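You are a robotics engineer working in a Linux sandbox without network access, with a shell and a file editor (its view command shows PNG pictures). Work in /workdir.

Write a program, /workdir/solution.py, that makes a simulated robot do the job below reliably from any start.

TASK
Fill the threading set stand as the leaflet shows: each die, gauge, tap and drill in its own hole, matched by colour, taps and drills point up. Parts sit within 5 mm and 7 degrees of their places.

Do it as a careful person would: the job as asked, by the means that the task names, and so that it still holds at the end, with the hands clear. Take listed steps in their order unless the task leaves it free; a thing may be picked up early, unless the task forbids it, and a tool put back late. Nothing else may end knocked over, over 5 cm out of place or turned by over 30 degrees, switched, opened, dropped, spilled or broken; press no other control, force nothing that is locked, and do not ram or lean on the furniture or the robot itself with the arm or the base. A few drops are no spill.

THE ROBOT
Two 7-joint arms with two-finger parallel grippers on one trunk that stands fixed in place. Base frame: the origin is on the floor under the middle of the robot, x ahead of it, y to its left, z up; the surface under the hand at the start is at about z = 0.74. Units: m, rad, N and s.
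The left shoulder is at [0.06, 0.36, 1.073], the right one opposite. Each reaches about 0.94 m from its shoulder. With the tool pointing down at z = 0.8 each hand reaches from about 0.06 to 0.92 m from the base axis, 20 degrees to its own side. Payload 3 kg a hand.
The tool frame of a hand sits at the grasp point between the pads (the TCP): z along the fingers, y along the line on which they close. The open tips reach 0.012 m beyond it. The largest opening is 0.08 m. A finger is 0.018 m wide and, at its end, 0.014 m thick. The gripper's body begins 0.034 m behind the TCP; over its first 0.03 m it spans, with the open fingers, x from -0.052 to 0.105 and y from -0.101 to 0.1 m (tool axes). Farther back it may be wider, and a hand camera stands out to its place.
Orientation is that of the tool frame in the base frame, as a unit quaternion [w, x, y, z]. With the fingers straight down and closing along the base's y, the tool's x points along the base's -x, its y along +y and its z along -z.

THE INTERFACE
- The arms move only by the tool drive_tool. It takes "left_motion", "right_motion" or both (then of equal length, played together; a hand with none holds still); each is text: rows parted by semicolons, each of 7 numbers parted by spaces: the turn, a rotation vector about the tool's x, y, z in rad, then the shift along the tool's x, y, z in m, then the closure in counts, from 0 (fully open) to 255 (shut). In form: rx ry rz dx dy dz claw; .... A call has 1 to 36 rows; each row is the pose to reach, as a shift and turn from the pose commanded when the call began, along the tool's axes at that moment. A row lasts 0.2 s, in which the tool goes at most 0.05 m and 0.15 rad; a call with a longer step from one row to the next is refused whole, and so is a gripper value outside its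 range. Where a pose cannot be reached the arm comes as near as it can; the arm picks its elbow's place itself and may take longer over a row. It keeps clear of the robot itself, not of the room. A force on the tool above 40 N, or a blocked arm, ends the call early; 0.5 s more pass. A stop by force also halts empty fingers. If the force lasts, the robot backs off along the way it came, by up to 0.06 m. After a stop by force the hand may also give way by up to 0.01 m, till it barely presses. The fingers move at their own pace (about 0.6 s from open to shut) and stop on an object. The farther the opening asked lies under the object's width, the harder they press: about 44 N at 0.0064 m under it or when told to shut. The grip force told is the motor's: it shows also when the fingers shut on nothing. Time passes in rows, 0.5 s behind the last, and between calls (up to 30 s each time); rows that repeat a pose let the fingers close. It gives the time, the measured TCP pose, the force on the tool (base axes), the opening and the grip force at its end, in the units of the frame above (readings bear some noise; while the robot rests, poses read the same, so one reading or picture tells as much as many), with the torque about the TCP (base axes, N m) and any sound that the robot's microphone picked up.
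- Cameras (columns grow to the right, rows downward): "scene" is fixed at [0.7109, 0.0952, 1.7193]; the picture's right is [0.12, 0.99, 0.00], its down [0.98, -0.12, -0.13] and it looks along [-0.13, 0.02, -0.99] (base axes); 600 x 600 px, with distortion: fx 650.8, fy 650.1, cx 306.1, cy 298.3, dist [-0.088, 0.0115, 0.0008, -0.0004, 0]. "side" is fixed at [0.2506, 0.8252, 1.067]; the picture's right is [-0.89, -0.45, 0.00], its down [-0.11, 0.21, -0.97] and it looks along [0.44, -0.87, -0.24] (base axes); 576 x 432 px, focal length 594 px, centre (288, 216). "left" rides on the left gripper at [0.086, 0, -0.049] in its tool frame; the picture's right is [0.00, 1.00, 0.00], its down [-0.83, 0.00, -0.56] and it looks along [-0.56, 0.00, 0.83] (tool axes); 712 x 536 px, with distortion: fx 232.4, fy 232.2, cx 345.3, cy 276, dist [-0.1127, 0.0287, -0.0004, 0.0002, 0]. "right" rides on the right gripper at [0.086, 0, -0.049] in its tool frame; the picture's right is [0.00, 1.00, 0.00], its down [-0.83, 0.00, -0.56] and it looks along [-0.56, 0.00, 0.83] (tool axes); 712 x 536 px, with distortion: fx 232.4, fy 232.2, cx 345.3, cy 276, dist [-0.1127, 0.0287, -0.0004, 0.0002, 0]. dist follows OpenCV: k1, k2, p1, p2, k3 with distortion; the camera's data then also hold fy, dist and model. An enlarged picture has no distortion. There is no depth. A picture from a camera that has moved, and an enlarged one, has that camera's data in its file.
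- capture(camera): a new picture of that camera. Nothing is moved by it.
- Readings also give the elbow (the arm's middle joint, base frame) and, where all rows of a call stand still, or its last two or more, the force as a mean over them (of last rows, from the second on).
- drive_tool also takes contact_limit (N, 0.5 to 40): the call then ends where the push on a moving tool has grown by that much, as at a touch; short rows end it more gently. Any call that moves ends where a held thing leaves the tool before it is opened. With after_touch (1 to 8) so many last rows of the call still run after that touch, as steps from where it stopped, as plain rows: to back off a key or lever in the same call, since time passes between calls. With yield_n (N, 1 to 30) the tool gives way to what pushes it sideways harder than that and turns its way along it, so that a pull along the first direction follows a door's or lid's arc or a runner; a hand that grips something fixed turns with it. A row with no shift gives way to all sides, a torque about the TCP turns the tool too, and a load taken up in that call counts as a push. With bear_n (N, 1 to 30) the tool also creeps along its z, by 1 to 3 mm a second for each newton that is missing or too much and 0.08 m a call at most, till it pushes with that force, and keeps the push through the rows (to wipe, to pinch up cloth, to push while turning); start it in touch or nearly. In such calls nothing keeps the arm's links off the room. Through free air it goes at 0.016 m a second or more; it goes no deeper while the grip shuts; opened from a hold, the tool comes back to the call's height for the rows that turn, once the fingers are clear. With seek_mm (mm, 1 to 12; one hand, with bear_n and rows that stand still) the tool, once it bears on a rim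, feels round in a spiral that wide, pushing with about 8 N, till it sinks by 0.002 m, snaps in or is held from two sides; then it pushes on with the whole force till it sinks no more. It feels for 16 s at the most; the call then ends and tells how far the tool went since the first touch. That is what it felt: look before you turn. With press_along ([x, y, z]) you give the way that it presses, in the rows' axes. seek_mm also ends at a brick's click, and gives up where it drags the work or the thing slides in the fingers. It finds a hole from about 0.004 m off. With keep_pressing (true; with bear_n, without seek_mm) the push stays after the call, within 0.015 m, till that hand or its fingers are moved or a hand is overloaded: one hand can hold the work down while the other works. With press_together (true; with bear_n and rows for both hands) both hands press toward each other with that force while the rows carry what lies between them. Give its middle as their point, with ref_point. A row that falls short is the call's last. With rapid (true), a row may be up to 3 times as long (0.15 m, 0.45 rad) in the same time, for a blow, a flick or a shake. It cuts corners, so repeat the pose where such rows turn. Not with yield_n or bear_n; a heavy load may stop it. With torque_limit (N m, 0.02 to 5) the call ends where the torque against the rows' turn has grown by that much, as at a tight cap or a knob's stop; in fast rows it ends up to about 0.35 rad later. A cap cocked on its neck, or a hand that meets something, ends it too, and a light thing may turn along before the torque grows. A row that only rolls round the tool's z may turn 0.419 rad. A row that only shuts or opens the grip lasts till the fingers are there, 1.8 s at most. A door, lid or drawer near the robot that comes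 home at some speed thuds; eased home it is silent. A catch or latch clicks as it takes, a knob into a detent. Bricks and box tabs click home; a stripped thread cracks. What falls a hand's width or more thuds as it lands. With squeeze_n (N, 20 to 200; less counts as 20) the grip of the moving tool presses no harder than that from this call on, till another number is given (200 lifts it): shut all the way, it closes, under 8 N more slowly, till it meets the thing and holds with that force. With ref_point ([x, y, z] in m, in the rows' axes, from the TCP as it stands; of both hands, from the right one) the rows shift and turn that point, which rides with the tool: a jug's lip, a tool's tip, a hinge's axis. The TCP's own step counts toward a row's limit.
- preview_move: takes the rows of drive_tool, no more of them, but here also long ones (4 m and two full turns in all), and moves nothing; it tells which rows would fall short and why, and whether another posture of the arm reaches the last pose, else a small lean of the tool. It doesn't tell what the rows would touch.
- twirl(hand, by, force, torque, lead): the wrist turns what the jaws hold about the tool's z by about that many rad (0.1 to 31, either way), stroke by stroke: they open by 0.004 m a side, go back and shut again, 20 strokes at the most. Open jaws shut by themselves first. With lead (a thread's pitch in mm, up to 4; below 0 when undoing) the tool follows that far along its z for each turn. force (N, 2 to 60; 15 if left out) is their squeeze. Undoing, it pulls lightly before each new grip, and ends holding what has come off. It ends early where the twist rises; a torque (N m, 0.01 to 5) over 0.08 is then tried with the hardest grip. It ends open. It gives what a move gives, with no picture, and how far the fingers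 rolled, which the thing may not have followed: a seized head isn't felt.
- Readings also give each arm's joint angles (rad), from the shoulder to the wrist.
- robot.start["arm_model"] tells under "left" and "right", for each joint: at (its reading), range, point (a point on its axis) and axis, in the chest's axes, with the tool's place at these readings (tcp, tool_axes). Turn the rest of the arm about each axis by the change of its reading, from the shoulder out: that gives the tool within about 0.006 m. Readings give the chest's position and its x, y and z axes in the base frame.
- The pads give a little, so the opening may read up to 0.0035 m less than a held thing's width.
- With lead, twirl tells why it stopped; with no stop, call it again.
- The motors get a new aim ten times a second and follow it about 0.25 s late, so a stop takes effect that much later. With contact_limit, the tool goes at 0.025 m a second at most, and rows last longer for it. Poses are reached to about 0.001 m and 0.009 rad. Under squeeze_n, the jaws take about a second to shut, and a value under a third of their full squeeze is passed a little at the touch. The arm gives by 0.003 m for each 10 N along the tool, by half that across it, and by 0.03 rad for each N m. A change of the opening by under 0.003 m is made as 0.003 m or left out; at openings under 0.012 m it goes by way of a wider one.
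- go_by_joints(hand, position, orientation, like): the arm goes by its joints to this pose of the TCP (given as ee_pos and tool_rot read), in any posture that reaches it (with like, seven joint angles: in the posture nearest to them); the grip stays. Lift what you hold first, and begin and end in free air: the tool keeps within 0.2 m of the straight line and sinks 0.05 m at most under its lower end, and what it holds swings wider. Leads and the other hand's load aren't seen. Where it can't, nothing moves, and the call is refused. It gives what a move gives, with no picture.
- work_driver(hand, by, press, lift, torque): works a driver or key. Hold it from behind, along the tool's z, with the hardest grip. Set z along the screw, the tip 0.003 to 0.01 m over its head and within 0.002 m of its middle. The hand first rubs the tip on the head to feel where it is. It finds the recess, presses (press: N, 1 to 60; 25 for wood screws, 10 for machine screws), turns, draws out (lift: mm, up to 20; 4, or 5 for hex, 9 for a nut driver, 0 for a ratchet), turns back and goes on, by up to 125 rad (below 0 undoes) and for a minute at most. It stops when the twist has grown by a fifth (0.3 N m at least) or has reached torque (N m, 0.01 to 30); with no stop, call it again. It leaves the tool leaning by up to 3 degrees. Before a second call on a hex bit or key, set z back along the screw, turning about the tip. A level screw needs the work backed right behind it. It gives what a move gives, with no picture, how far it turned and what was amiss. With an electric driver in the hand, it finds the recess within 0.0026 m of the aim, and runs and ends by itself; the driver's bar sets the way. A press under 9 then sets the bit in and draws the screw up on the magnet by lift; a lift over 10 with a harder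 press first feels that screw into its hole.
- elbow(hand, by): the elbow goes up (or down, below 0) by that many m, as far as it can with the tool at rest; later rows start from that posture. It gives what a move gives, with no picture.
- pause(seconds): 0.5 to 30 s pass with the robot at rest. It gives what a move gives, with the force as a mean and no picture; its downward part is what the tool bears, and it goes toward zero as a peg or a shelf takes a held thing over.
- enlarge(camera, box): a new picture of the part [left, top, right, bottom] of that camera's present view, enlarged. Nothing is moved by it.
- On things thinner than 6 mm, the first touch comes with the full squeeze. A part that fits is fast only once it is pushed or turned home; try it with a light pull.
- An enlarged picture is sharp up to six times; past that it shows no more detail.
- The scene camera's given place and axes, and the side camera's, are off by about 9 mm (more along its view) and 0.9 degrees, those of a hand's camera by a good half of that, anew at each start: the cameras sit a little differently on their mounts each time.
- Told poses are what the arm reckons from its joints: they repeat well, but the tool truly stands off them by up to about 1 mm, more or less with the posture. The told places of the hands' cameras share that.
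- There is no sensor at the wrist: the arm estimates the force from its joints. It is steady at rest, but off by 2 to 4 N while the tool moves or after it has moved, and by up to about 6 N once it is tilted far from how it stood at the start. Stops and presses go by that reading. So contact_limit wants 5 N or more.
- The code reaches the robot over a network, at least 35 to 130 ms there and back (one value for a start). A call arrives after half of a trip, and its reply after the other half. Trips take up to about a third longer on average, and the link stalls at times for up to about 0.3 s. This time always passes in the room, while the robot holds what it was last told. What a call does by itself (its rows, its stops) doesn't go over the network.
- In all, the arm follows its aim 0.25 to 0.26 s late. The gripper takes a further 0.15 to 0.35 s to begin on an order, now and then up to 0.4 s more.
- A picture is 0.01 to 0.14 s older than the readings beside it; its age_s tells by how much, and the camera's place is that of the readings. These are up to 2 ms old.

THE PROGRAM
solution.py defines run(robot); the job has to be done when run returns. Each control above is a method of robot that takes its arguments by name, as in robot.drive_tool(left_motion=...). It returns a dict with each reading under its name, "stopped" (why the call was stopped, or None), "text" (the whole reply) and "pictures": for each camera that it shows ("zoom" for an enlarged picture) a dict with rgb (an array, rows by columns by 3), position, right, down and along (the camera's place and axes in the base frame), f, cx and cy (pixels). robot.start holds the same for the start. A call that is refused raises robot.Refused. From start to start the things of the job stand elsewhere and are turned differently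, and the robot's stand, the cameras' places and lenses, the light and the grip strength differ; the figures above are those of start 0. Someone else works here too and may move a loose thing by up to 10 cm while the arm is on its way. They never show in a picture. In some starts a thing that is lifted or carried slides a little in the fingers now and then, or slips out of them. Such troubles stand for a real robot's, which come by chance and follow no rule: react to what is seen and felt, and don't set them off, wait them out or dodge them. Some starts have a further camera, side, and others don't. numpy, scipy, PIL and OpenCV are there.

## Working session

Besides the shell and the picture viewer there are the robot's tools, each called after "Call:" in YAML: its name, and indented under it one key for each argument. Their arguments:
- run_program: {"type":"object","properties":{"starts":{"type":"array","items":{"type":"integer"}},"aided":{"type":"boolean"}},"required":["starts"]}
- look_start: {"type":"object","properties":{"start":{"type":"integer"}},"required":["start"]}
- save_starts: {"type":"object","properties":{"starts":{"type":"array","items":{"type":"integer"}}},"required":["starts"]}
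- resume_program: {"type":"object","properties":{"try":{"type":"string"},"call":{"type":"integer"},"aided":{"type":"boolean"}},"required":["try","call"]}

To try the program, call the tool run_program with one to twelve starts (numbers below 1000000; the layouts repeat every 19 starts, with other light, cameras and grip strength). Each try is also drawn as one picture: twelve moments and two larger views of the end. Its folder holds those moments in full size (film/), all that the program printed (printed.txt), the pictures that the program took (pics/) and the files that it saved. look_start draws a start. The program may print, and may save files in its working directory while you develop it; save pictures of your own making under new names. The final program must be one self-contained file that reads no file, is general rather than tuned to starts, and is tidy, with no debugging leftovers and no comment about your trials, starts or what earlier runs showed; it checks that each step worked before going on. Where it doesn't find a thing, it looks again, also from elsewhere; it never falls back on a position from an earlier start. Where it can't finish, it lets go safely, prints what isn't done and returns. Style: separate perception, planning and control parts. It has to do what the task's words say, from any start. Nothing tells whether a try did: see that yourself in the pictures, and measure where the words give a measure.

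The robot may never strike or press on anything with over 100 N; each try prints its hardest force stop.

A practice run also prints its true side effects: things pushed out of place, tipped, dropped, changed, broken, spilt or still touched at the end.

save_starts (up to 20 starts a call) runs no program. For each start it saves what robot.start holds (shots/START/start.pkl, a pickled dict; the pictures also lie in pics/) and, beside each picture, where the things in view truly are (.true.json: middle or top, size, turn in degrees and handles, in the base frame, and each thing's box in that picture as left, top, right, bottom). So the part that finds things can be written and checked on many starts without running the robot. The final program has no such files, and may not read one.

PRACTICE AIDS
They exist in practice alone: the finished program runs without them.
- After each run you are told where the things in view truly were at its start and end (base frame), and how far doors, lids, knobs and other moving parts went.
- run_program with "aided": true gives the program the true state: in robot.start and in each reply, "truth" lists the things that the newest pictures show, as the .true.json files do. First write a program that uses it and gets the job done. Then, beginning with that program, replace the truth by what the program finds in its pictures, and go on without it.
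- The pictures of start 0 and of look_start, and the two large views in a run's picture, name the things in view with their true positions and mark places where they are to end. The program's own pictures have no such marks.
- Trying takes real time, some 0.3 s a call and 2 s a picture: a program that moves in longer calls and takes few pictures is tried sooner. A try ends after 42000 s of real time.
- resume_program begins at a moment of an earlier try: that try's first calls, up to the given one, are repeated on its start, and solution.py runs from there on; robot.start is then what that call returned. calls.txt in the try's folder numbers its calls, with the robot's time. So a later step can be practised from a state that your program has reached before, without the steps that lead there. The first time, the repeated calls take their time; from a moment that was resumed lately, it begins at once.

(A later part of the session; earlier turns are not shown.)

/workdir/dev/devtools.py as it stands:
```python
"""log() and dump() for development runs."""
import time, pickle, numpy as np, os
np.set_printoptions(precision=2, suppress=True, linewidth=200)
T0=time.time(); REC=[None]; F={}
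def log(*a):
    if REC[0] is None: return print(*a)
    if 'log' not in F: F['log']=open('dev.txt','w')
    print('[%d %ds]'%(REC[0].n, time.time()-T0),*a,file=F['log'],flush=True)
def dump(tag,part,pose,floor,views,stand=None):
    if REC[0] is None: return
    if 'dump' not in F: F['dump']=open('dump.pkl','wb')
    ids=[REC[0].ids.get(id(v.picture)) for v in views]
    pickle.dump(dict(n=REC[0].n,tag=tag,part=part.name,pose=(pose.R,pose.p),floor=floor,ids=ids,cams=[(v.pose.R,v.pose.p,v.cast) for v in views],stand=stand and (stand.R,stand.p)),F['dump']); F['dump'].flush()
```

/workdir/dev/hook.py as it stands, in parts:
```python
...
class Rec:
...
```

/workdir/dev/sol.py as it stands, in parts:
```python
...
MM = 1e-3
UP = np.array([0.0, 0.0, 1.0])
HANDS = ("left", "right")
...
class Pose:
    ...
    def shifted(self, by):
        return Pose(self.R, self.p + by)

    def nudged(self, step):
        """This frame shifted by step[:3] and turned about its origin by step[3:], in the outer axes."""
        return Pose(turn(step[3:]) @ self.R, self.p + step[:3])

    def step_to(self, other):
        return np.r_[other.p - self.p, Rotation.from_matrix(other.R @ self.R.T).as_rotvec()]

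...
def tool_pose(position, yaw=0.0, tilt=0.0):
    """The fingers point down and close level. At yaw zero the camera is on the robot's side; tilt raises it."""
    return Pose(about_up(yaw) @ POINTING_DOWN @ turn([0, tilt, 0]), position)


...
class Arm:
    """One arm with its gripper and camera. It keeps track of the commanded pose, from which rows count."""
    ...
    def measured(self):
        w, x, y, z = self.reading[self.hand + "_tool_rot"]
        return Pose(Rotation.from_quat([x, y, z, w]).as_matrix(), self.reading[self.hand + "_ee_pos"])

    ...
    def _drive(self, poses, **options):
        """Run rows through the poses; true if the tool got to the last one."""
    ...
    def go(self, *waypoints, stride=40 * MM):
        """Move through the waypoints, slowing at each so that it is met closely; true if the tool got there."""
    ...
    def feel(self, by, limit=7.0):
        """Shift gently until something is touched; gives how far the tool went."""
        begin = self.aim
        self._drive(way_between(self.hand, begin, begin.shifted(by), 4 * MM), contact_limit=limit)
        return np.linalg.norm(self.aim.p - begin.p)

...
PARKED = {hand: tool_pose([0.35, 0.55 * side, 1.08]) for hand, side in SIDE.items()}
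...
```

```bash
cd /workdir/runs/010_start5 && ls -la . | head -20 && head -150 dev.txt | cut -c1-200
```

```text
total 362592
drwxr-xr-x  4 agent agent      4096 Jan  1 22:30 .
drwxr-xr-x 17 agent agent      4096 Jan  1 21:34 ..
-rw-r--r--  1 agent agent     81717 Jan  1  1970 calls.txt
-rw-r--r--  1 agent agent     74013 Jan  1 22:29 dev.txt
-rw-r--r--  1 agent agent    206820 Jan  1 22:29 dump.pkl
drwxr-xr-x  2 agent agent      4096 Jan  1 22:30 film
-rw-r--r--  1 agent agent   1229264 Jan  1  1970 film.png
-rw-r--r--  1 agent agent 369112084 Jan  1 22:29 log.pkl
drwxr-xr-x  2 agent agent    159744 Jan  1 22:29 pics
-rw-r--r--  1 agent agent      1468 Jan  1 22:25 printed.txt
-rw-r--r--  1 agent agent    374523 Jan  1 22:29 replies.txt
-rw-r--r--  1 agent agent       157 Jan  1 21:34 solution.py
[6 5s] stand_in scene 0.28 16
[8 6s] stand_in scene 0.28 16
[19 12s] stand_in left 0.35 16
[26 16s] stand_in left 0.32 16
[34 21s] stand_in left 0.5 15
[42 26s] stand_in left 0.51 16
[47 29s] mount left [-0.58 -4.43 -6.17 -1.25  3.39  0.25] 0.5861527893309404 [616.97   8.82 776.6 ] -0.2994677188641549
[53 35s] stand_in right 0.27 16
[60 40s] stand_in right 0.28 16
[67 44s] stand_in right 0.43 16
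[75 50s] stand_in right 0.41 16
[80 53s] mount right [ -2.22  -3.42  13.32  -8.73  -0.05 -10.96] 1.2375862243913724 [616.97   8.32 776.6 ] -0.2970776184105119
[80 67s] found 0.58 0.69 0.81 0.76 0.98 0.81 0.93 0.96 0.76 0.76 0.76 0.75 0.84 0.74 0.76 0.83
[90 84s] found 0.51 0.69 0.81 0.76 0.98 0.81 0.93 0.96 0.76 0.76 0.76 0.75 0.84 0.74 0.76 0.83
[91 92s] cannot follow right 0.1607776141793162
[92 93s] cannot follow right 0.5552220362150453
[93 94s] cannot follow left 0.6746593465152098
[94 94s] leg green die right 0.7 tilt -10 green die
[97 97s] hover 0.88 [  0.57  -0.75   0.11   7.64 -14.25   0.03]
[100 100s] closed 0.0442 [ 1.  -1.1  0.7] [ 0.03 -0.07  0.09  0.61 -3.55 -1.15]
[102 102s] grasp 0.86 [ 0.45 -0.36  0.04 -1.73  0.38 -0.  ]
[106 108s] work 0.89 held [ 0.69  0.09 -0.15  2.36 -2.5  -0.  ] 9 stand [ 0.44 -0.63 -0.17 -1.58 -2.42  0.64]
[106 108s] off [ -0.1   -0.65 -13.76] lean [-7.25 -0.65 -0.02] aim [ 0.31 -0.3   0.06  2.54  1.12 -6.09]
[109 111s] work 0.88 held [-0.17  0.06 -0.07  0.87  1.63 -0.  ] 8 stand [ 0.62 -0.58 -0.2  -1.87 -1.65  0.36]
[109 111s] off [-0.25 -0.66 -3.85] lean [-6.99 -1.7  -0.01] aim [ 0.51  0.54  0.02  2.54  1.12 -6.09]
[112 113s] work 0.89 held [-0.16  0.07  0.02  1.38  1.06 -0.  ] 8 stand [ 0.79 -0.49  0.04 -1.98 -1.57  0.28]
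[112 113s] off [ 0.96  0.4  -2.41] lean [-7.4  -3.49 -0.  ] aim [-0.14  0.21  0.27  2.54  1.12 -6.09]
[115 115s] work 0.88 held [-0.05  0.04  0.03 -0.65 -0.53 -0.  ] 8 stand [ 0.49 -0.6   0.07 -1.76 -1.86  0.2 ]
[115 115s] off [-0.09  0.39 -3.93] lean [-7.09 -2.7  -0.01] aim [-0.1  -0.1   0.37  2.54  1.12 -6.09]
[118 118s] work 0.89 held [ 0.04 -0.01 -0.04  1.26  1.34 -0.  ] 8 stand [ 0.59 -0.54 -0.06 -1.88 -2.05  0.4 ]
[118 118s] off [-0.08  0.34 -2.27] lean [-7.02 -4.88 -0.01] aim [-0.11 -0.59  0.7   2.54  1.12 -6.09]
[120 120s] sunk green die 2.53 [-1.6 -0.6  1.8] [ 0.27 -0.03  0.    1.46 -1.48 -6.33]
[124 123s] placed 0.82 [  0.12  -0.03   0.59  15.84 -11.55   0.  ]
[125 124s] leg yellow die right 0.0 tilt -3 yellow die
[128 127s] hover 0.87 [  0.21   0.53   0.16 -17.34   5.68   0.13]
[131 129s] closed 0.0241 [-0.7 -0.7  1.9] [-0.25  0.34 -0.26 -0.97  0.52 -1.41]
[133 130s] grasp 0.88 [ -0.42  -0.67   0.49 -16.47  13.83  -0.  ]
[137 135s] work 0.89 held [ 0.14 -0.12 -0.06 -5.62  7.07 -0.  ] 12 stand [ 0.54  0.17 -0.03 -1.77 -1.04  1.69]
[137 135s] off [  0.59  -0.62 -13.91] lean [3.07 0.96 0.  ] aim [-0.04  0.52 -0.16  3.13  4.29 -3.97]
[140 138s] work 0.89 held [-0.14 -0.09 -0.   -1.28 -0.19 -0.  ] 11 stand [ 0.47  0.29 -0.07 -1.85 -1.79  1.6 ]
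[140 138s] off [-0.15  0.58 -4.12] lean [3.13 1.95 0.  ] aim [ 0.36  0.24 -0.25  2.87  1.47 -5.27]
[143 141s] work 0.87 held [-0.25  0.13  0.12  2.12  0.54 -0.  ] 12 stand [ 0.57  0.43 -0.24 -2.11 -1.81  1.73]
[143 141s] off [-0.07 -0.18 -2.1 ] lean [ 2.98 -0.5   0.01] aim [ 0.52  0.56 -0.03  3.11  4.29 -5.25]
[144 142s] sunk yellow die 0.33 [-0.7  0.6  1.6] [ 0.12  0.46  0.    2.87  1.47 -5.27]
[146 144s] work 0.85 held [-0.13  0.03  0.1   3.39 -1.04 -0.  ] 11 stand [ 0.63  0.16 -0.25 -1.37 -1.3   2.19]
[149 146s] work 0.88 held [ 0.12 -0.04 -0.06 -3.03  1.14 -0.  ] 11 stand [ 0.61  0.35 -0.24 -1.85 -1.7   1.45]
[149 146s] off [ 0.24  0.3  -3.73] lean [ 3.33 -0.91  0.01] aim [ 0.12 -0.04 -0.2   3.11  4.29 -5.25]
[152 149s] work 0.89 held [-0.09 -0.01  0.06 -1.3   0.51  0.  ] 11 stand [ 0.63  0.42 -0.2  -1.72 -1.77  1.8 ]
[152 149s] off [ 0.28  0.43 -3.75] lean [4.32 0.25 0.01] aim [-0.12 -0.34 -0.57  3.11  4.29 -5.25]
[155 151s] work 0.87 held [-0.09 -0.02  0.02 -0.44 -2.59 -0.  ] 12 stand [ 0.64  0.58 -0.12 -1.51 -2.06  1.87]
[155 151s] off [-0.72 -0.35 -2.46] lean [1.8  1.27 0.  ] aim [ 0.61  0.13  0.08  2.87  1.47 -5.27]
[158 153s] work 0.89 held [-0.08  0.13  0.06  0.59  2.37  0.  ] 12 stand [ 0.77  0.42  0.17 -3.77 -4.12  2.29]
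[158 153s] off [ 0.37 -0.4  -4.37] lean [ 1.75 -1.46  0.01] aim [ 0.53  0.59 -0.07  2.87  1.47 -5.27]
[161 156s] work 0.87 held [ 0.26 -0.04 -0.04  4.59 -0.95 -0.  ] 11 stand [ 0.69  0.44 -0.12 -1.24 -1.92  2.22]
[161 156s] off [ 0.33  0.6  -1.53] lean [ 2.86 -4.36  0.01] aim [-0.24 -0.21 -0.19  3.11  4.29 -5.25]
[163 158s] sunk yellow die 0.26 [-0.8  0.4  0.6] [ 0.23  0.19  0.    1.36  0.16 -2.45]
[165 159s] work 0.87 held [-0.02 -0.1  -0.12  0.75 -1.67 -0.  ] 10 stand [ 0.77  0.56 -0.17 -1.15 -2.09  2.09]
[168 162s] work 0.88 held [ 0.09  0.04 -0.1  -3.98 -0.96 -0.  ] 12 stand [ 0.51  0.28 -0.26 -2.39 -2.41  1.39]
[168 162s] off [-0.61 -0.48 -3.61] lean [ 2.37  2.76 -0.  ] aim [ 0.43  0.29 -0.2   1.33  0.18 -5.27]
[171 164s] work 0.87 held [ 0.01 -0.05  0.08 -3.36  0.35 -0.  ] 12 stand [ 0.45  0.3  -0.28 -1.79 -2.08  1.97]
[171 164s] off [-0.6  -0.51 -3.59] lean [ 4.    6.37 -0.  ] aim [ 1.04  0.77 -0.59  1.36  0.16 -2.45]
[174 167s] work 0.88 held [-0.08  0.09  0.07  5.04 -1.12 -0.  ] 12 stand [ 0.62  0.41 -0.45 -1.57 -2.09  2.05]
[174 167s] off [ 0.57  0.56 -2.61] lean [2.4  1.39 0.  ] aim [ 0.54  0.28 -0.11  1.36  0.16 -2.45]
[177 169s] work 0.89 held [-0.05 -0.04  0.03 -1.37  0.53 -0.  ] 12 stand [ 0.75  0.28  0.02 -1.5  -1.97  1.63]
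[177 169s] off [ 0.24  0.1  -3.9 ] lean [2.84 3.05 0.  ] aim [-0.03  0.43 -0.2   1.36  0.16 -2.45]
[180 171s] work 0.87 held [ 0.    0.03  0.03  1.25 -2.32 -0.  ] 12 stand [ 0.47  0.47 -0.12 -1.37 -2.08  2.28]
[180 171s] off [ 0.27  0.21 -2.26] lean [ 0.53  1.81 -0.  ] aim [-0.07 -0.07  0.    1.36  0.16 -2.45]
[182 174s] sunk yellow die 0.14 [-0.8 -0.1  2.1] [ 0.56  0.41  0.    1.36  0.16 -2.45]
[184 175s] work 0.87 held [ 0.13  0.09 -0.14  0.52  1.73 -0.  ] 11 stand [ 0.5   0.42 -0.13 -1.51 -2.    2.45]
[187 177s] work 0.88 held [-0.08 -0.25  0.09 -3.21  0.03 -0.  ] 12 stand [ 0.62  0.28  0.04 -1.81 -1.7   1.51]
[187 177s] off [-0.41 -0.21 -3.69] lean [ 2.46  4.57 -0.  ] aim [ 0.16  0.21 -0.2   1.36  0.16 -2.45]
[190 180s] work 0.88 held [ 0.07  0.1  -0.04  0.37 -0.17 -0.  ] 11 stand [ 0.52  0.23  0.06 -2.06 -1.88  1.25]
[190 180s] off [-0.42 -0.31 -3.53] lean [ 2.1   3.98 -0.  ] aim [ 0.57  0.42 -0.61  1.36  0.16 -2.45]
[193 182s] work 0.87 held [-0.24  0.    0.15 -1.22 -0.39 -0.  ] 12 stand [ 0.85  0.1  -0.12 -1.54 -2.39  1.85]
[193 182s] off [ 0.73 -0.07 -2.64] lean [ 2.35  5.06 -0.  ] aim [ 0.09  0.83  0.02  1.36  0.16 -2.45]
[196 185s] work 0.88 held [ 0.13  0.02 -0.07  1.78 -0.84 -0.  ] 12 stand [ 0.69  0.18 -0.06 -1.54 -1.85  1.91]
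[196 185s] off [-0.4  -0.24 -3.56] lean [ 1.07  3.79 -0.  ] aim [ 0.35  0.61 -0.44  1.36  0.16 -2.45]
[199 187s] work 0.87 held [ 0.    0.01  0.13  1.26 -2.72 -0.  ] 11 stand [ 0.83  0.46 -0.17 -1.3  -1.78  1.95]
[199 187s] off [-0.33 -0.17 -2.4 ] lean [-1.5   3.28 -0.01] aim [ 0.75  1.04 -0.28  1.36  0.16 -2.45]
[201 190s] sunk yellow die 0.07 [ 0.1  0.  -0.3] [ 0.78  0.21  0.    1.36  0.16 -2.45]
[203 191s] work 0.83 held [ 0.05  0.03 -0.13  2.59  1.68 -0.  ] 11 stand [ 0.75  0.52 -0.02 -1.26 -2.12  2.49]
[208 196s] placed 0.84 [-0.74 -1.7   2.67 -0.43  4.13  0.  ]
[209 196s] cannot follow left 1.1568617146828084
[210 197s] cannot follow left 1.2804517933293145
[211 197s] cannot follow left 1.3390865592226064
[212 197s] cannot follow left 1.537707176352467
[213 198s] cannot follow left 1.5664880175221783
[214 198s] cannot follow left 1.5902421900451427
[215 198s] leg blue die right 1.7 tilt 20 blue die
[218 202s] hover 0.78 [ -0.65  -0.15   0.19 -11.11   6.04   0.  ]
[221 205s] closed 0.0289 [-2.   0.8  0.3] [ 0.3   0.64  0.19  1.47  1.45 -0.36]
[223 206s] grasp 0.82 [-0.14 -0.4   0.41  2.07 -2.42  0.  ]
[227 213s] work 0.76 held [ 0.04 -0.08  0.12 -1.63 -0.33  0.  ] 13 stand [ 0.55  0.21 -0.11 -2.37 -1.54  1.38]
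[227 213s] off [  0.02  -0.61 -14.03] lean [-8.32 -1.99 -0.01] aim [0.49 0.19 0.04 3.98 2.05 4.88]
[230 215s] work 0.86 held [-0.16  0.08  0.07  2.97  1.   -0.  ] 13 stand [ 0.6   0.05 -0.28 -2.59 -2.06  1.28]
[230 215s] off [ 0.49 -0.39 -3.83] lean [-5.83 -4.84  0.  ] aim [ 0.16  0.9  -0.73  2.93  1.52 -5.25]
[233 218s] work 0.87 held [ 0.   -0.04  0.17  1.03  1.82 -0.  ] 13 stand [ 0.7   0.37 -0.11 -2.37 -1.89  0.87]
[233 218s] off [-0.17  0.81 -2.65] lean [-3.65 -5.25  0.01] aim [ 0.57  0.29  0.    2.93  1.52 -5.25]
[236 220s] work 0.86 held [-0.18  0.    0.02 -2.79  0.72 -0.  ] 13 stand [ 0.71  0.11 -0.2  -2.62 -1.85  0.91]
[236 220s] off [-0.15 -0.39 -3.76] lean [-4.37 -1.85 -0.  ] aim [ 0.34  0.68 -0.05  2.93  1.52 -5.25]
[239 222s] work 0.87 held [-0.02 -0.07 -0.04  0.53 -0.59 -0.  ] 13 stand [ 0.63  0.33 -0.06 -2.15 -1.99  1.08]
[239 222s] off [-0.15 -0.29 -2.52] lean [-4.45 -2.92 -0.  ] aim [ 0.59  0.97  0.11  2.93  1.52 -5.25]
[241 224s] sunk blue die -0.63 [-0.9 -0.1  1.8] [ 0.94  1.26  0.    2.93  1.52 -5.25]
[243 225s] work 0.86 held [ 0.11  0.14 -0.11  2.27 -1.33 -0.  ] 12 stand [ 0.65  0.11 -0.15 -3.07 -2.03  0.92]
[246 228s] work 0.85 held [-0.1  -0.05  0.09 -1.64  3.6  -0.  ] 13 stand [ 0.69  0.25  0.   -2.33 -1.66  1.17]
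[246 228s] off [ 0.61  0.46 -4.5 ] lean [-1.95 -2.72  0.  ] aim [ 0.04  0.76  0.3   2.93  1.52 -5.25]
[249 230s] work 0.85 held [ 0.   -0.03  0.11  0.29  1.83 -0.  ] 13 stand [ 0.37  0.18 -0.14 -2.57 -1.91  0.65]
[249 230s] off [-0.4   0.5  -4.34] lean [-0.35 -2.2   0.  ] aim [ 0.23  0.1   0.5   2.93  1.52 -5.25]
[252 232s] work 0.87 held [-0.09  0.1  -0.09  2.56 -2.78 -0.  ] 12 stand [ 0.39  0.24  0.05 -2.98 -2.24  1.36]
[252 232s] off [ 0.05 -0.43 -1.67] lean [-2.55 -5.93  0.01] aim [ 0.43  0.69  0.14  2.93  1.52 -5.25]
[255 234s] work 0.86 held [ 0.11  0.   -0.02  2.18 -0.41 -0.  ] 13 stand [ 0.56  0.12 -0.18 -2.57 -1.76  1.25]
[255 234s] off [ 0.19 -0.34 -3.77] lean [-1.6  -8.1   0.02] aim [ 0.18  0.82  0.11  2.93  1.52 -5.25]
[258 236s] work 0.87 held [-0.02 -0.01  0.1   0.72  0.8  -0.  ] 12 stand [ 0.7   0.09 -0.08 -3.01 -1.77  1.  ]
[258 236s] off [ 0.16  0.66 -2.04] lean [-1.02 -8.05  0.02] aim [-0.21  0.07 -0.02  2.93  1.52 -5.25]
[260 238s] sunk blue die -0.32 [ 0.  -1.   0.2] [ 0.43  1.21  0.    2.93  1.52 -5.25]
[262 240s] work 0.87 held [ 0.   -0.16 -0.08 -6.93 -3.35 -0.  ] 12 stand [ 0.53  0.27 -0.08 -2.64 -2.08  0.9 ]
[265 242s] work 0.85 held [ 0.02  0.14  0.02  0.83 -0.05 -0.  ] 13 stand [ 0.62  0.2  -0.06 -2.46 -2.21  1.14]
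[265 242s] off [-0.32 -0.68 -4.61] lean [-5.86 -4.03 -0.  ] aim [ 0.43  0.81  0.2   2.93  1.52 -5.25]
[268 245s] work 0.86 held [-0.02  0.01 -0.    1.11  1.47 -0.  ] 13 stand [ 0.67  0.21 -0.34 -2.72 -1.62  0.88]
[268 245s] off [-0.17  0.47 -4.14] lean [-4.26 -4.09  0.  ] aim [ 0.45  0.29  0.31  2.93  1.52 -5.25]
[271 247s] work 0.87 held [ 0.05 -0.01 -0.04 -0.26 -1.32 -0.  ] 12 stand [ 0.69  0.21 -0.14 -2.6  -2.07  1.01]
[271 247s] off [-0.15 -0.6  -1.83] lean [-5.67 -4.42 -0.  ] aim [ 0.52  0.71  0.05  2.93  1.52 -5.25]
[274 249s] work 0.86 held [-0.07 -0.01  0.07 -0.19  1.46 -0.  ] 13 stand [ 0.64  0.35 -0.19 -2.85 -2.01  0.91]
[274 249s] off [-0.15  0.52 -3.83] lean [-4.43 -3.81  0.  ] aim [ 0.77  0.51  0.08  2.93  1.52 -5.25]
[277 251s] work 0.87 held [ 0.05  0.03  0.05  1.88 -0.88 -0.  ] 12 stand [ 0.73  0.13 -0.09 -2.39 -1.75  1.43]
[277 251s] off [ 0.45 -0.54 -1.98] lean [-4.09 -5.56  0.01] aim [ 0.41  0.99 -0.09  2.93  1.52 -5.25]
[279 253s] sunk blue die -0.29 [-0.2  0.2  1.2] [ 0.46  0.73  0.    2.93  1.52 -5.25]
[281 254s] work 0.86 held [-0.    0.02 -0.12 -0.38  0.7  -0.  ] 12 stand [ 0.62  0.11 -0.13 -2.8  -2.16  1.24]
[284 257s] work 0.86 held [ 0.02 -0.01 -0.01  0.12 -0.62 -0.  ] 13 stand [ 0.62  0.3  -0.04 -2.29 -2.14  0.93]
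[284 257s] off [-0.01  0.29 -4.24] lean [-4.35 -5.9   0.  ] aim [ 0.36  0.33  0.2   2.93  1.52 -5.25]
[287 259s] work 0.86 held [-0.17 -0.04  0.21 -2.12  2.25 -0.  ] 13 stand [ 0.6   0.32 -0.08 -2.36 -2.05  0.84]
[287 259s] off [-0.13  0.36 -4.49] lean [-3.12 -2.89  0.  ] aim [ 0.37  0.14  0.54  2.93  1.52 -5.25]
[290 261s] work 0.87 held [ 0.2   0.06 -0.04 -1.13 -2.17 -0.  ] 13 stand [ 0.61  0.05 -0.05 -3.2  -1.19  1.4 ]
[290 261s] off [-0.14 -0.76 -1.93] lean [-5.93 -1.69 -0.  ] aim [ 0.6   0.98  0.43  2.93  1.52 -5.25]
[293 263s] work 0.86 held [-0.07 -0.01 -0.11  2.95 -0.03 -0.  ] 13 stand [ 0.67 -0.09 -0.22 -2.54 -1.97  1.27]
[293 263s] off [-0.03  0.45 -3.66] lean [-4.58 -5.31  0.  ] aim [ 0.64  0.84  0.26  2.93  1.52 -5.25]
[296 265s] work 0.87 held [-0.   -0.1  -0.04  0.61 -0.33 -0.  ] 13 stand [ 0.53  0.24 -0.   -2.19 -2.02  0.99]
[296 265s] off [-0.07  0.45 -2.42] lean [-4.45 -6.05  0.  ] aim [ 0.57  0.09  0.42  2.93  1.52 -5.25]
[298 268s] sunk blue die -0.84 [-0.1  0.1 -1. ] [ 0.94  1.25  0.    2.93  1.52 -5.25]
[300 269s] work 0.86 held [ 0.16  0.05 -0.09 -2.47 -4.59 -0.  ] 12 stand [ 0.7   0.33 -0.16 -3.06 -1.93  0.64]
[305 273s] placed 0.74 [ 0.18 -0.88  2.26 10.2  12.51 -0.  ]
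[306 274s] cannot follow left 0.2455930747780966
[307 274s] leg red die right 0.6 tilt 0 red die
[310 277s] hover 0.89 [ 0.72  0.08  0.36  8.01 -7.37 -0.01]
[313 279s] closed 0.0376 [-1.6  0.1  0.6] [ 0.69  0.38  0.49  0.51 -2.25 -1.71]
[315 281s] grasp 0.91 [-0.14 -0.19  0.62  2.62  0.74  0.  ]
[319 287s] work 0.85 held [ 0.55 -0.07 -0.23 -2.19 -5.78 -0.  ] 12 stand [ 0.23 -0.23 -0.53 -3.3  -2.84  1.63]
[319 287s] off [  0.7   -1.15 -14.  ] lean [-11.65  -4.    -0.02] aim [-0.21  0.38  0.14  4.16 -2.78 -4.81]
[322 290s] work 0.85 held [-0.66 -0.08  0.27 -1.49  2.06  0.  ] 13 stand [ 0.17 -0.16 -0.45 -3.38 -3.22  1.03]
[322 290s] off [-0.76 -0.5  -4.85] lean [-2.14  4.66 -0.02] aim [ 0.06  0.85  0.5   1.   -3.11 -1.91]
```

View /workdir/runs/010_start5/film.png

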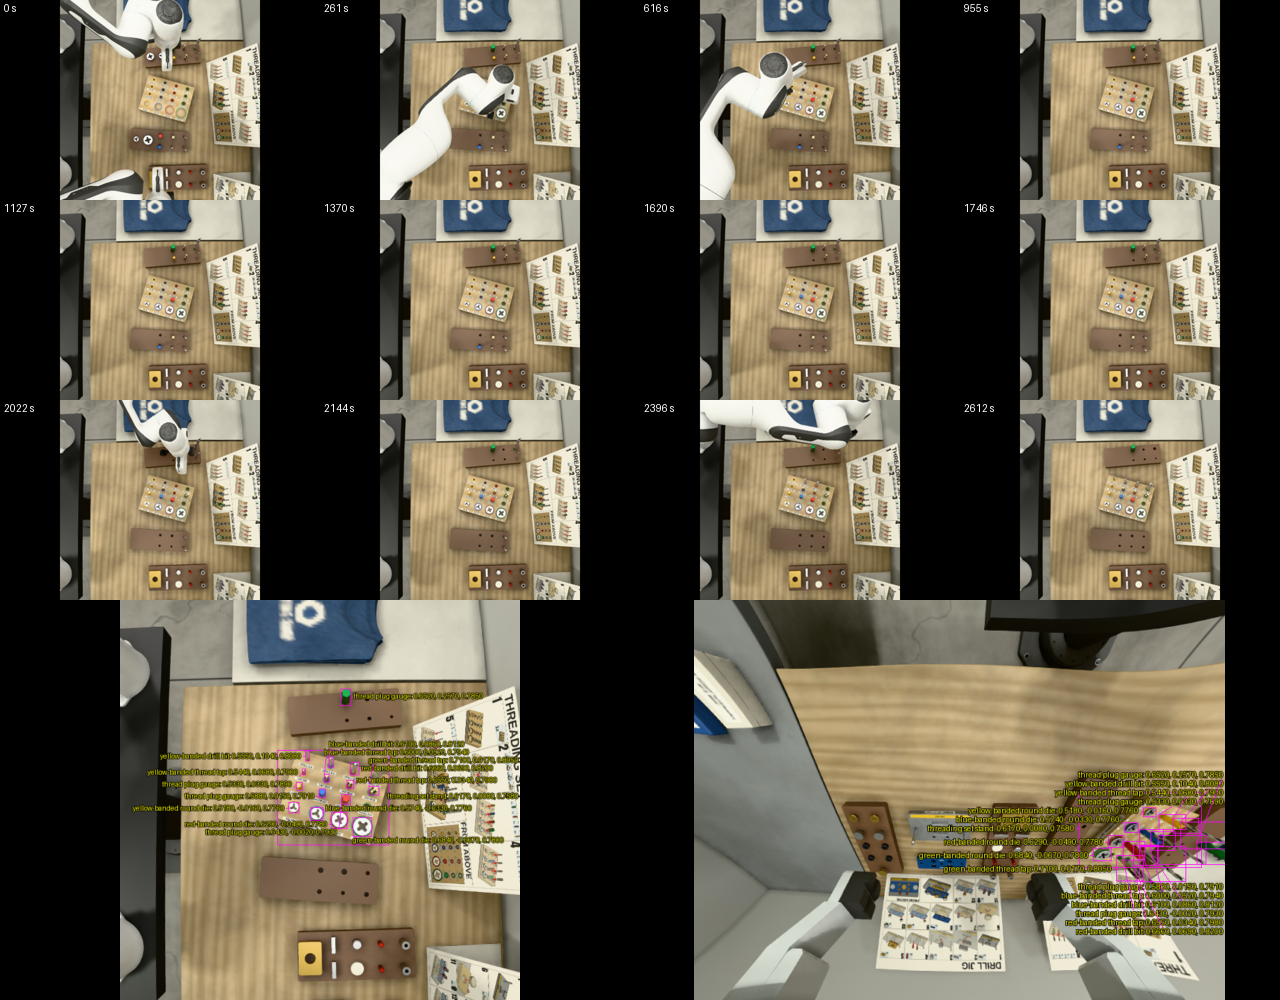

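```bash
cd /workdir/runs/010_start5 && grep preview replies.txt | grep -v "all rows" | sed 's/.*} //' | sed -E 's/[0-9]+(\.[0-9]+)?/N/g; s/(N, )+N/N/g' | cut -c1-170 | sort | uniq -c | sort -rn | head -20; grep preview replies.txt | head -12 | cut -c1-260; grep -E "leg|sunk|placed|found|astray|stopped|blocked" dev.txt | cut -c1-150 | awk '!s[$3$4$5$6$7$8$9]++' | tail -n +18 | head -110
```

```text
    116 'left hand would fall short: row N (row N: the arm would meet the other arm; short by N m and N rad; no clear posture reaches the last pose from here)' 
     57 'left hand would fall short: row N (row N: the arm would meet the other arm; short by N m and N rad; no clear posture reaches the last pose from here; it does with the to
     27 'every row is in reach' 
     10 'right hand would fall short: row N (row N: the arm would meet the other arm; short by N m and N rad; no clear posture reaches the last pose from here; it does with the t
      7 'right hand would fall short: row N (row N: joint N at its end (N is at the shoulder); short by N m and N rad; another posture of the arm reaches the last pose)' 
      7 'left hand would fall short: row N (row N: the arm would meet the other arm; short by N m and N rad; another posture of the arm reaches the last pose)' 
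      5 'right hand would fall short: row N (row N: the arm would meet the other arm; short by N m and N rad; no clear posture reaches the last pose from here)' 
      1 'left hand would fall short: row N (row N: the arm would meet the other arm; short by N m and N rad; no clear posture reaches the last pose from here; it does with the' 
      1 'left hand would fall short: row N (row N: joint N at its end (N is at the shoulder); short by N m and N rad; another posture of the arm reaches the last pose)' 
91 preview_move {'right_motion': 13} 'right hand would fall short: row 6, 7, 8, 9, 10 (row 6: joint 2, 7 at its end (1 is at the shoulder); short by 0.011 m and 0.96 rad; another posture of the arm reaches the last pose)' 
92 preview_move {'right_motion': 11} 'right hand would fall short: row 5, 6, 7, 8, 9 (row 5: joint 7 at its end (1 is at the shoulder); short by 0.014 m and 1.047 rad; another posture of the arm reaches the last pose)' 
93 preview_move {'left_motion': 12} 'left hand would fall short: row 5, 6, 7, 8, 9 (row 5: joint 7 at its end (1 is at the shoulder); short by 0.038 m and 1.03 rad; another posture of the arm reaches the last pose)' 
94 preview_move {'right_motion': 8} 'every row is in reach' 
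125 preview_move {'right_motion': 7} 'every row is in reach' 
209 preview_move {'left_motion': 10} 'left hand would fall short: row 8, 9, 10 (row 8: the arm would meet the other arm; short by 0.052 m and 0.227 rad; no clear posture reaches the last pose from here)' 
210 preview_move {'left_motion': 8} 'left hand would fall short: row 7, 8 (row 7: the arm would meet the other arm; short by 0.087 m and 0.279 rad; no clear posture reaches the last pose from here)' 
211 preview_move {'left_motion': 10} 'left hand would fall short: row 9, 10 (row 9: the arm would meet the other arm; short by 0.12 m and 0.593 rad; no clear posture reaches the last pose from here)' 
212 preview_move {'left_motion': 10} 'left hand would fall short: row 9, 10 (row 9: the arm would meet the other arm; short by 0.071 m and 0.524 rad; no clear posture reaches the last pose from here; it does with the tool turned by [-0.48' 
213 preview_move {'left_motion': 9} 'left hand would fall short: row 8, 9 (row 8: the arm would meet the other arm; short by 0.084 m and 0.559 rad; no clear posture reaches the last pose from here; it does with the tool turned by [-0.489' 
214 preview_move {'left_motion': 10} 'left hand would fall short: row 8, 9, 10 (row 8: the arm would meet the other arm; short by 0.072 m and 0.297 rad; no clear posture reaches the last pose from here; it does with the tool turned by [0.' 
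215 preview_move {'right_motion': 11} 'every row is in reach' 
[307 274s] leg red die right 0.6 tilt 0 red die
[333 299s] sunk red die 2.56 [-2.5 -0.2  1.9] [ 0.8   0.98  0.   -0.31 -0.59 -0.01]
[337 302s] placed 0.83 [ 0.21  0.05  1.05 -0.67  4.59  0.  ]
[338 309s] leg red gauge right 1.3 tilt 10 red gauge
[369 344s] sunk red gauge 19.46 [-0.5  0.8  1.3] [ 0.51  0.53  0.   -1.52  1.2   1.3 ]
[373 347s] placed 0.9 [  0.19   0.8   -0.82  -1.69  -0.51 259.46]
[463 417s] found 0.65 0.54 0.69 0.71 0.99 0.75 0.80 0.95 0.76 0.75 0.78 0.72 0.84 0.73 0.78 0.86
[473 432s] found 0.65 0.64 0.69 0.71 0.99 0.75 0.80 0.95 0.76 0.75 0.78 0.72 0.84 0.73 0.78 0.86
[552 507s] found 0.61 0.62 0.68 0.70 0.99 0.73 0.81 0.96 0.76 0.75 0.74 0.70 0.83 0.75 0.79 0.85
[562 522s] found 0.67 0.72 0.68 0.70 0.99 0.73 0.81 0.96 0.76 0.75 0.74 0.70 0.83 0.75 0.79 0.85
[639 593s] found 0.63 0.62 0.71 0.71 0.99 0.76 0.83 0.93 0.75 0.74 0.75 0.73 0.83 0.76 0.80 0.84
[649 608s] found 0.63 0.77 0.71 0.71 0.99 0.76 0.83 0.93 0.75 0.74 0.75 0.73 0.83 0.76 0.80 0.84
[728 669s] found 0.62 0.66 0.58 0.72 0.99 0.77 0.80 0.95 0.75 0.75 0.75 0.73 0.86 0.79 0.81 0.86
[738 680s] found 0.62 0.66 0.71 0.72 0.99 0.77 0.80 0.95 0.75 0.75 0.75 0.73 0.86 0.79 0.81 0.86
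[815 746s] found 0.63 0.64 0.58 0.72 0.99 0.76 0.81 0.94 0.75 0.74 0.79 0.73 0.86 0.79 0.82 0.88
[825 759s] found 0.63 0.64 0.70 0.72 0.99 0.76 0.81 0.94 0.75 0.74 0.79 0.73 0.86 0.79 0.82 0.88
[901 825s] found 0.63 0.67 0.71 0.69 0.99 0.76 0.81 0.94 0.77 0.74 0.79 0.72 0.86 0.77 0.80 0.88
[977 899s] found 0.63 0.61 0.59 0.73 0.99 0.77 0.82 0.95 0.74 0.75 0.80 0.73 0.85 0.80 0.82 0.88
[997 922s] found 0.63 0.76 0.76 0.73 0.99 0.77 0.82 0.95 0.74 0.75 0.80 0.73 0.85 0.80 0.82 0.88
[1073 988s] found 0.63 0.62 0.59 0.73 0.99 0.76 0.81 0.95 0.74 0.74 0.80 0.73 0.86 0.79 0.82 0.88
[1093 1008s] found 0.63 0.74 0.77 0.73 0.99 0.76 0.81 0.95 0.74 0.74 0.80 0.73 0.86 0.79 0.82 0.88
[1095 1011s] astray right [-3.6  0.8 -0.3  0.   0.   0. ] None
[1156 1053s] astray right [ 1.92 -1.66  1.7  -0.99 -2.76 -3.88] None
[1170 1068s] found 0.64 0.68 0.56 0.70 0.99 0.74 0.82 0.94 0.76 0.71 0.78 0.72 0.86 0.71 0.78 0.86
[1180 1078s] found 0.64 0.68 0.68 0.70 0.99 0.74 0.82 0.94 0.76 0.71 0.78 0.72 0.86 0.71 0.78 0.86
[1257 1147s] found 0.62 0.62 0.59 0.74 0.99 0.74 0.82 0.96 0.75 0.75 0.78 0.73 0.84 0.75 0.81 0.86
[1267 1160s] found 0.62 0.62 0.73 0.74 0.99 0.74 0.82 0.96 0.75 0.75 0.78 0.73 0.84 0.75 0.81 0.86
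[1345 1229s] found 0.62 0.68 0.70 0.72 0.99 0.76 0.82 0.96 0.77 0.73 0.79 0.73 0.81 0.77 0.76 0.83
[1421 1296s] found 0.63 0.68 0.59 0.73 0.99 0.75 0.82 0.93 0.75 0.73 0.80 0.75 0.84 0.80 0.82 0.84
[1431 1307s] found 0.63 0.68 0.74 0.73 0.99 0.75 0.82 0.93 0.75 0.73 0.80 0.75 0.84 0.80 0.82 0.84
[1508 1379s] found 0.63 0.63 0.60 0.73 0.99 0.76 0.83 0.94 0.76 0.73 0.79 0.76 0.83 0.80 0.82 0.84
[1518 1392s] found 0.63 0.63 0.75 0.73 0.99 0.76 0.83 0.94 0.76 0.73 0.79 0.76 0.83 0.80 0.82 0.84
[1607 1453s] found 0.64 0.66 0.71 0.70 0.99 0.76 0.82 0.93 0.77 0.72 0.80 0.75 0.83 0.80 0.82 0.84
[1696 1519s] found 0.62 0.67 0.59 0.72 0.99 0.76 0.83 0.91 0.76 0.74 0.79 0.75 0.83 0.80 0.82 0.82
[1706 1530s] found 0.62 0.67 0.73 0.72 0.99 0.76 0.83 0.91 0.76 0.74 0.79 0.75 0.83 0.80 0.82 0.82
[1707 1536s] leg red gauge right 0.0 tilt 1 red gauge
[1711 1540s] leg red gauge right 0.0 tilt 0 red gauge
[1742 1565s] sunk red gauge 1.09 [ 1.2 -1.8 -0.2] [-0.06 -0.12  0.    1.19 -4.31  1.5 ]
[1767 1586s] sunk red gauge 2.46 [-0.5 -0.5 -1.1] [-0.25  0.34  0.    1.19 -4.34  4.3 ]
[1787 1605s] sunk red gauge 20.03 [-1.8 -1.1  2.6] [ 0.17  0.33  0.    1.19 -4.34  4.3 ]
[1791 1608s] placed 0.91 [  0.64   2.19  -0.16  11.17  -4.2  235.21]
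[1880 1688s] found 0.62 0.68 0.59 0.71 0.99 0.76 0.81 0.95 0.77 0.75 0.79 0.75 0.83 0.79 0.82 0.84
[1890 1702s] found 0.62 0.68 0.74 0.71 0.99 0.76 0.81 0.95 0.77 0.75 0.79 0.75 0.83 0.79 0.82 0.84
[1978 1780s] found 0.62 0.54 0.58 0.71 0.99 0.77 0.81 0.94 0.76 0.75 0.78 0.74 0.82 0.78 0.79 0.83
[1988 1793s] found 0.62 0.70 0.74 0.71 0.99 0.77 0.81 0.94 0.76 0.75 0.78 0.74 0.82 0.78 0.79 0.83
[2076 1865s] found 0.61 0.65 0.59 0.71 0.99 0.76 0.84 0.92 0.77 0.74 0.79 0.76 0.82 0.79 0.82 0.83
[2096 1886s] found 0.70 0.65 0.76 0.71 0.99 0.76 0.84 0.92 0.77 0.74 0.79 0.76 0.82 0.79 0.82 0.83
[2184 1952s] found 0.63 0.63 0.59 0.72 0.99 0.76 0.82 0.93 0.77 0.73 0.79 0.76 0.82 0.80 0.82 0.83
[2194 1965s] found 0.63 0.63 0.74 0.72 0.99 0.76 0.82 0.93 0.77 0.73 0.79 0.76 0.82 0.80 0.82 0.83
[2206 1970s] leg yellow gauge right 4.4 tilt -30 yellow gauge
[2217 1977s] leg yellow gauge right 4.4 tilt 19 yellow gauge
[2248 2013s] sunk yellow gauge 19.64 [ 1.1 -0.1  0.8] [-0.15  0.24  0.    0.03 -1.02 -0.73]
[2252 2016s] placed 0.88 [  0.05  -2.74  -2.82 -53.83   7.87 524.85]
[2253 2016s] leg blue gauge right 0.8 tilt -10 blue gauge
[2257 2019s] leg blue gauge right 0.8 tilt -8 blue gauge
[2288 2050s] sunk blue gauge 0.22 [-1.8  0.   1.6] [-0.39  0.93  0.   -4.39  2.73 -1.15]
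[2313 2072s] sunk blue gauge 0.39 [-1.  -0.2  0.8] [0.37 0.67 0.   4.69 1.53 1.93]
[2338 2094s] sunk blue gauge 0.3 [ 0.3 -0.6  1.1] [-0.36  0.58  0.    4.69  1.53  1.93]
[2363 2118s] sunk blue gauge 20.2 [1.2 0.2 2.1] [-0.25  0.6   0.    3.53 -6.54 -0.38]
[2367 2121s] placed 0.81 [ -2.42   2.11  -0.53  17.4   14.53 299.77]
[2373 2131s] leg blue tap left 3.6 tilt -30 blue tap
[2376 2136s] astray left [-0.79  0.52  3.28 -2.52 -0.66  5.46] None
[2455 2201s] found 0.64 0.60 0.71 0.74 0.95 0.72 0.83 0.91 0.76 0.74 0.75 0.75 0.83 0.80 0.81 0.81
[2465 2215s] found 0.64 0.71 0.71 0.74 0.95 0.72 0.83 0.91 0.76 0.74 0.75 0.75 0.83 0.80 0.81 0.81
[2557 2291s] found 0.64 0.65 0.71 0.74 0.94 0.72 0.82 0.94 0.77 0.76 0.76 0.76 0.83 0.80 0.81 0.84
[2646 2359s] found 0.63 0.62 0.59 0.71 0.93 0.72 0.82 0.88 0.76 0.71 0.78 0.76 0.81 0.80 0.82 0.80
[2666 2379s] found 0.63 0.70 0.78 0.71 0.93 0.72 0.82 0.88 0.76 0.71 0.78 0.76 0.81 0.80 0.82 0.80
[2671 2388s] leg blue tap left 3.1 tilt -20 blue tap
[2673 2390s] astray right [-3.1  0.5 -0.8  0.  -2.  -4. ] None
[2705 2424s] sunk blue tap 21.33 [-0.5  0.9  1.4] [-0.06  0.38  0.   -3.17  0.86  0.46]
[2709 2429s] placed 0.83 [ -0.07   0.11   0.4  -21.55  -6.91  -0.  ]
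[2713 2432s] leg green tap right 0.8 tilt -10 green tap
[2746 2463s] sunk green tap 22.8 [-1.  -0.7  1.9] [-0.5  -0.01  0.    0.83  0.73  0.2 ]
[2750 2468s] placed 0.85 [ 0.02 -1.35  1.38  7.67  0.52 -0.  ]
[2751 2469s] leg yellow tap right 1.4 tilt 1 yellow tap
[2777 2494s] sunk yellow tap 22.06 [-0.2  1.2  1.7] [-1.04  0.27  0.   -2.95  1.66  0.03]
[2781 2499s] placed 0.87 [ -0.21  -0.17  -0.63 -22.78   4.63  -0.  ]
[2830 2528s] astray left [-2.24  0.2  -2.4   5.27  2.88 -7.37] None
[2871 2564s] found 0.64 0.47 0.69 0.73 0.95 0.71 0.82 0.95 0.64 0.66 0.78 0.71 0.83 0.73 0.78 0.86
[2881 2579s] found 0.64 0.65 0.69 0.73 0.95 0.71 0.82 0.95 0.64 0.66 0.78 0.71 0.83 0.73 0.78 0.86
[2887 2584s] leg red gauge right 1.1 tilt -10 red gauge
[2895 2589s] leg red gauge right 1.3 tilt -10 red gauge
[2926 2617s] sunk red gauge 21.1 [-2.  -1.   1.8] [-0.93  0.86  0.   -1.33 -3.67 -0.69]
[2930 2620s] placed 0.92 [  0.26   0.62  -0.34  -4.35   9.34 622.44]
[2938 2623s] leg red tap left 2.0 tilt -20 red tap
[2971 2656s] sunk red tap 23.54 [ 1.8 -1.   1.5] [-0.94  0.39  0.    0.74  0.11  1.47]
[2975 2662s] placed 0.8 [ -0.38   0.12   0.86 -14.14  -1.16  -0.  ]
[3063 2740s] found 0.65 0.55 0.58 0.71 0.92 0.66 0.81 0.92 0.67 0.51 0.68 0.72 0.84 0.71 0.79 0.84
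[3087 2764s] found 0.65 0.71 0.74 0.71 0.92 0.66 0.81 0.92 0.67 0.70 0.68 0.72 0.84 0.71 0.79 0.84
[3088 2765s] leg blue gauge right 3.6 tilt 0 blue gauge
[3093 2769s] leg blue gauge right 2.6 tilt -9 blue gauge
[3172 2833s] found 0.63 0.55 0.59 0.71 0.94 0.71 0.85 0.95 0.63 0.65 0.69 0.73 0.83 0.74 0.78 0.87
[3192 2853s] found 0.63 0.69 0.77 0.71 0.94 0.71 0.85 0.95 0.63 0.65 0.69 0.73 0.83 0.74 0.78 0.87
[3193 2861s] leg blue drill right 0.2 tilt 0 blue drill
[3224 2891s] sunk blue drill 20.72 [-0.2 -2.8  1.1] [ 1.42 -0.18  0.    1.4  -1.01 -0.03]
[3228 2897s] placed 0.76 [-0.36 -1.    1.25  8.49  0.5  -0.  ]
[3229 2898s] leg red drill right 0.1 tilt 0 red drill
[3255 2926s] sunk red drill 23.47 [-2.1  1.6  3. ] [ 0.96  0.07  0.    6.02 -3.63  0.04]
[3259 2931s] placed 0.74 [-0.51 -1.29  1.82  7.14 -2.64 -0.  ]
[3348 2998s] found 0.61 0.55 0.68 0.73 0.95 0.72 0.85 0.94 0.63 0.67 0.72 0.64 0.84 0.57 0.63 0.86
[3372 3023s] found 0.70 0.73 0.68 0.73 0.95 0.72 0.85 0.94 0.63 0.67 0.72 0.64 0.84 0.76 0.63 0.86
[3375 3025s] leg yellow tap right 2.3 tilt 0 yellow tap
[3380 3029s] leg yellow tap right 2.3 tilt -9 yellow tap
[3411 3060s] sunk yellow tap 13.85 [ 1.6  2.6 -0.9] [ 0.38  1.71  0.    1.6  -3.57  0.45]
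[3415 3067s] placed 0.7 [ -0.27  -1.12  -0.01 -17.88   7.25  -0.  ]
[3416 3068s] leg green drill left 0.0 tilt 0 green drill
[3419 3072s] astray left [-0.58  1.83  3.29 -2.61  2.18  5.77] None
[3497 3135s] found 0.66 0.55 0.58 0.75 0.94 0.72 0.84 0.93 0.66 0.67 0.69 0.75 0.85 - 0.66 0.84
[3541 3178s] astray left [-1.7 -0.1 -2.6 -2.  -6.  -2. ] None
[3582 3214s] found 0.66 0.72 0.77 0.75 0.94 0.72 0.84 0.93 0.66 0.67 0.69 0.75 0.85 0.70 0.66 0.84
```

```bash
cd /workdir && cat > solution.py <<'EOF'
import sys; sys.path.insert(0, '/workdir/dev')
from sol import *
import hook
np.set_printoptions(precision=2, suppress=True, linewidth=200)
def run(robot):
    robot = hook.Rec(robot); f=open('dev.txt','w')
    def P(*a): print(*a,file=f,flush=True)
    arms = {h: Arm(robot, h) for h in HANDS}
    for h in HANDS: arms[h].go(PARKED[h])
    a = arms['right']; B = tool_pose([0.45, -0.05, 0.85], 0.4); a.go(B.shifted(UP*0.15), B)
    rng = np.random.default_rng(0)
    def err(): return a.aim.step_to(a.measured)*1000
    P('still rows')
    for k in range(4): a._drive([a.aim]*3); P(err())
    P('staircase x 0.2')
    for k in range(16): a._drive([B.shifted([0.2*MM*k,0,0])]); P(k*0.2, (a.measured.p-B.p)*1000, err()[3:])
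    P('staircase y 0.2')
    B=a.aim
    for k in range(16): a._drive([B.shifted([0,-0.2*MM*k,0])]); P(k*0.2, (a.measured.p-B.p)*1000, err()[3:])
    P('random 3mm, then 4 still rows')
    for k in range(8):
        a._drive([B.shifted(rng.normal(size=3)*2*MM)]); e=err(); a._drive([a.aim]*4); P(e, err())
    for n,step in ((1,6),(12,0.5),(3,2)):
        P('up 6 and down in', n)
        for k in range(8):
            T=B.shifted(np.r_[rng.normal(size=2)*0.7*MM,0])
            a._drive([T.shifted(UP*6*MM)]); e=err(); a._drive([T.shifted(UP*(6-step*(i+1))*MM) for i in range(n)]); P(e, err())
    P('guarded 2 mm steps')
    for k in range(12): a.feel(-UP*2*MM); P(err())
    P('back up in 2 mm steps')
    for k in range(12): a._drive([a.aim.shifted(UP*2*MM)]); P(err())
    P('dither then settle')
    for k in range(8):
        T=B.shifted(np.r_[rng.normal(size=2)*0.7*MM,0])
        a._drive([T.shifted(np.array([np.cos(2.1*i),np.sin(2.1*i),np.cos(np.pi*i)])*3*MM*0.75**i) for i in range(12)]+[T]); P(err())
    P('turns')
    for k in range(10): a._drive([B.nudged(np.array([0,0,0,0.003*k,0,0]))]); P(k*3, B.step_to(a.measured)*1000)
EOF
```

```text
(no output)
```

Call:
run_program:
  starts: [5]

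```text
start 5: the program ran to its end; ended at 163 s after 145 calls; force stops 0; side effects: none; picture: runs/011_start5/film.png
truly, at the start (base frame, m): threading set stand middle [0.617, 0.008, 0.758], turned -17.0 degrees; yellow-banded round die middle [0.463, -0.188, 0.77], turned -95.0 degrees; thread plug gauge middle [0.656, 0.205, 0.779], turned -86.0 degrees; yellow-banded thread tap middle [0.634, -0.229, 0.78], turned -95.0 degrees; yellow-banded drill bit middle [0.772, 0.214, 0.798], turned -86.0 degrees; blue-banded round die middle [0.596, 0.227, 0.771], turned -86.0 degrees; thread plug gauge middle [0.576, -0.223, 0.781], turned -95.0 degrees; blue-banded thread tap middle [0.71, 0.262, 0.784], turned -86.0 degrees; blue-banded drill bit middle [0.696, -0.182, 0.802], turned -95.0 degrees; red-banded round die middle [0.539, 0.223, 0.773], turned -86.0 degrees; thread plug gauge middle [0.581, -0.172, 0.783], turned -95.0 degrees; red-banded thread tap middle [0.714, 0.21, 0.788], turned -86.0 degrees; red-banded drill bit middle [0.692, -0.234, 0.81], turned -95.0 degrees; green-banded round die middle [0.521, -0.193, 0.775], turned -95.0 degrees; thread plug gauge middle [0.652, 0.257, 0.785], turned -86.0 degrees; green-banded thread tap middle [0.639, -0.177, 0.795], turned -95.0 degrees
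truly, at the end (base frame, m): threading set stand middle [0.617, 0.008, 0.758], turned -17.0 degrees; yellow-banded round die middle [0.463, -0.188, 0.77], turned -95.0 degrees; thread plug gauge middle [0.656, 0.205, 0.779], turned -86.0 degrees; yellow-banded thread tap middle [0.634, -0.229, 0.78], turned -95.0 degrees; yellow-banded drill bit middle [0.772, 0.214, 0.798], turned -86.0 degrees; blue-banded round die middle [0.596, 0.227, 0.771], turned -86.0 degrees; thread plug gauge middle [0.576, -0.223, 0.781], turned -95.0 degrees; blue-banded thread tap middle [0.71, 0.262, 0.784], turned -86.0 degrees; blue-banded drill bit middle [0.696, -0.182, 0.802], turned -95.0 degrees; red-banded round die middle [0.539, 0.223, 0.773], turned -86.0 degrees; thread plug gauge middle [0.581, -0.172, 0.783], turned -95.0 degrees; red-banded thread tap middle [0.714, 0.21, 0.788], turned -86.0 degrees; red-banded drill bit middle [0.692, -0.234, 0.81], turned -95.0 degrees; green-banded round die middle [0.521, -0.193, 0.775], turned -95.0 degrees; thread plug gauge middle [0.652, 0.257, 0.785], turned -86.0 degrees; green-banded thread tap middle [0.639, -0.177, 0.795], turned -95.0 degrees
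```

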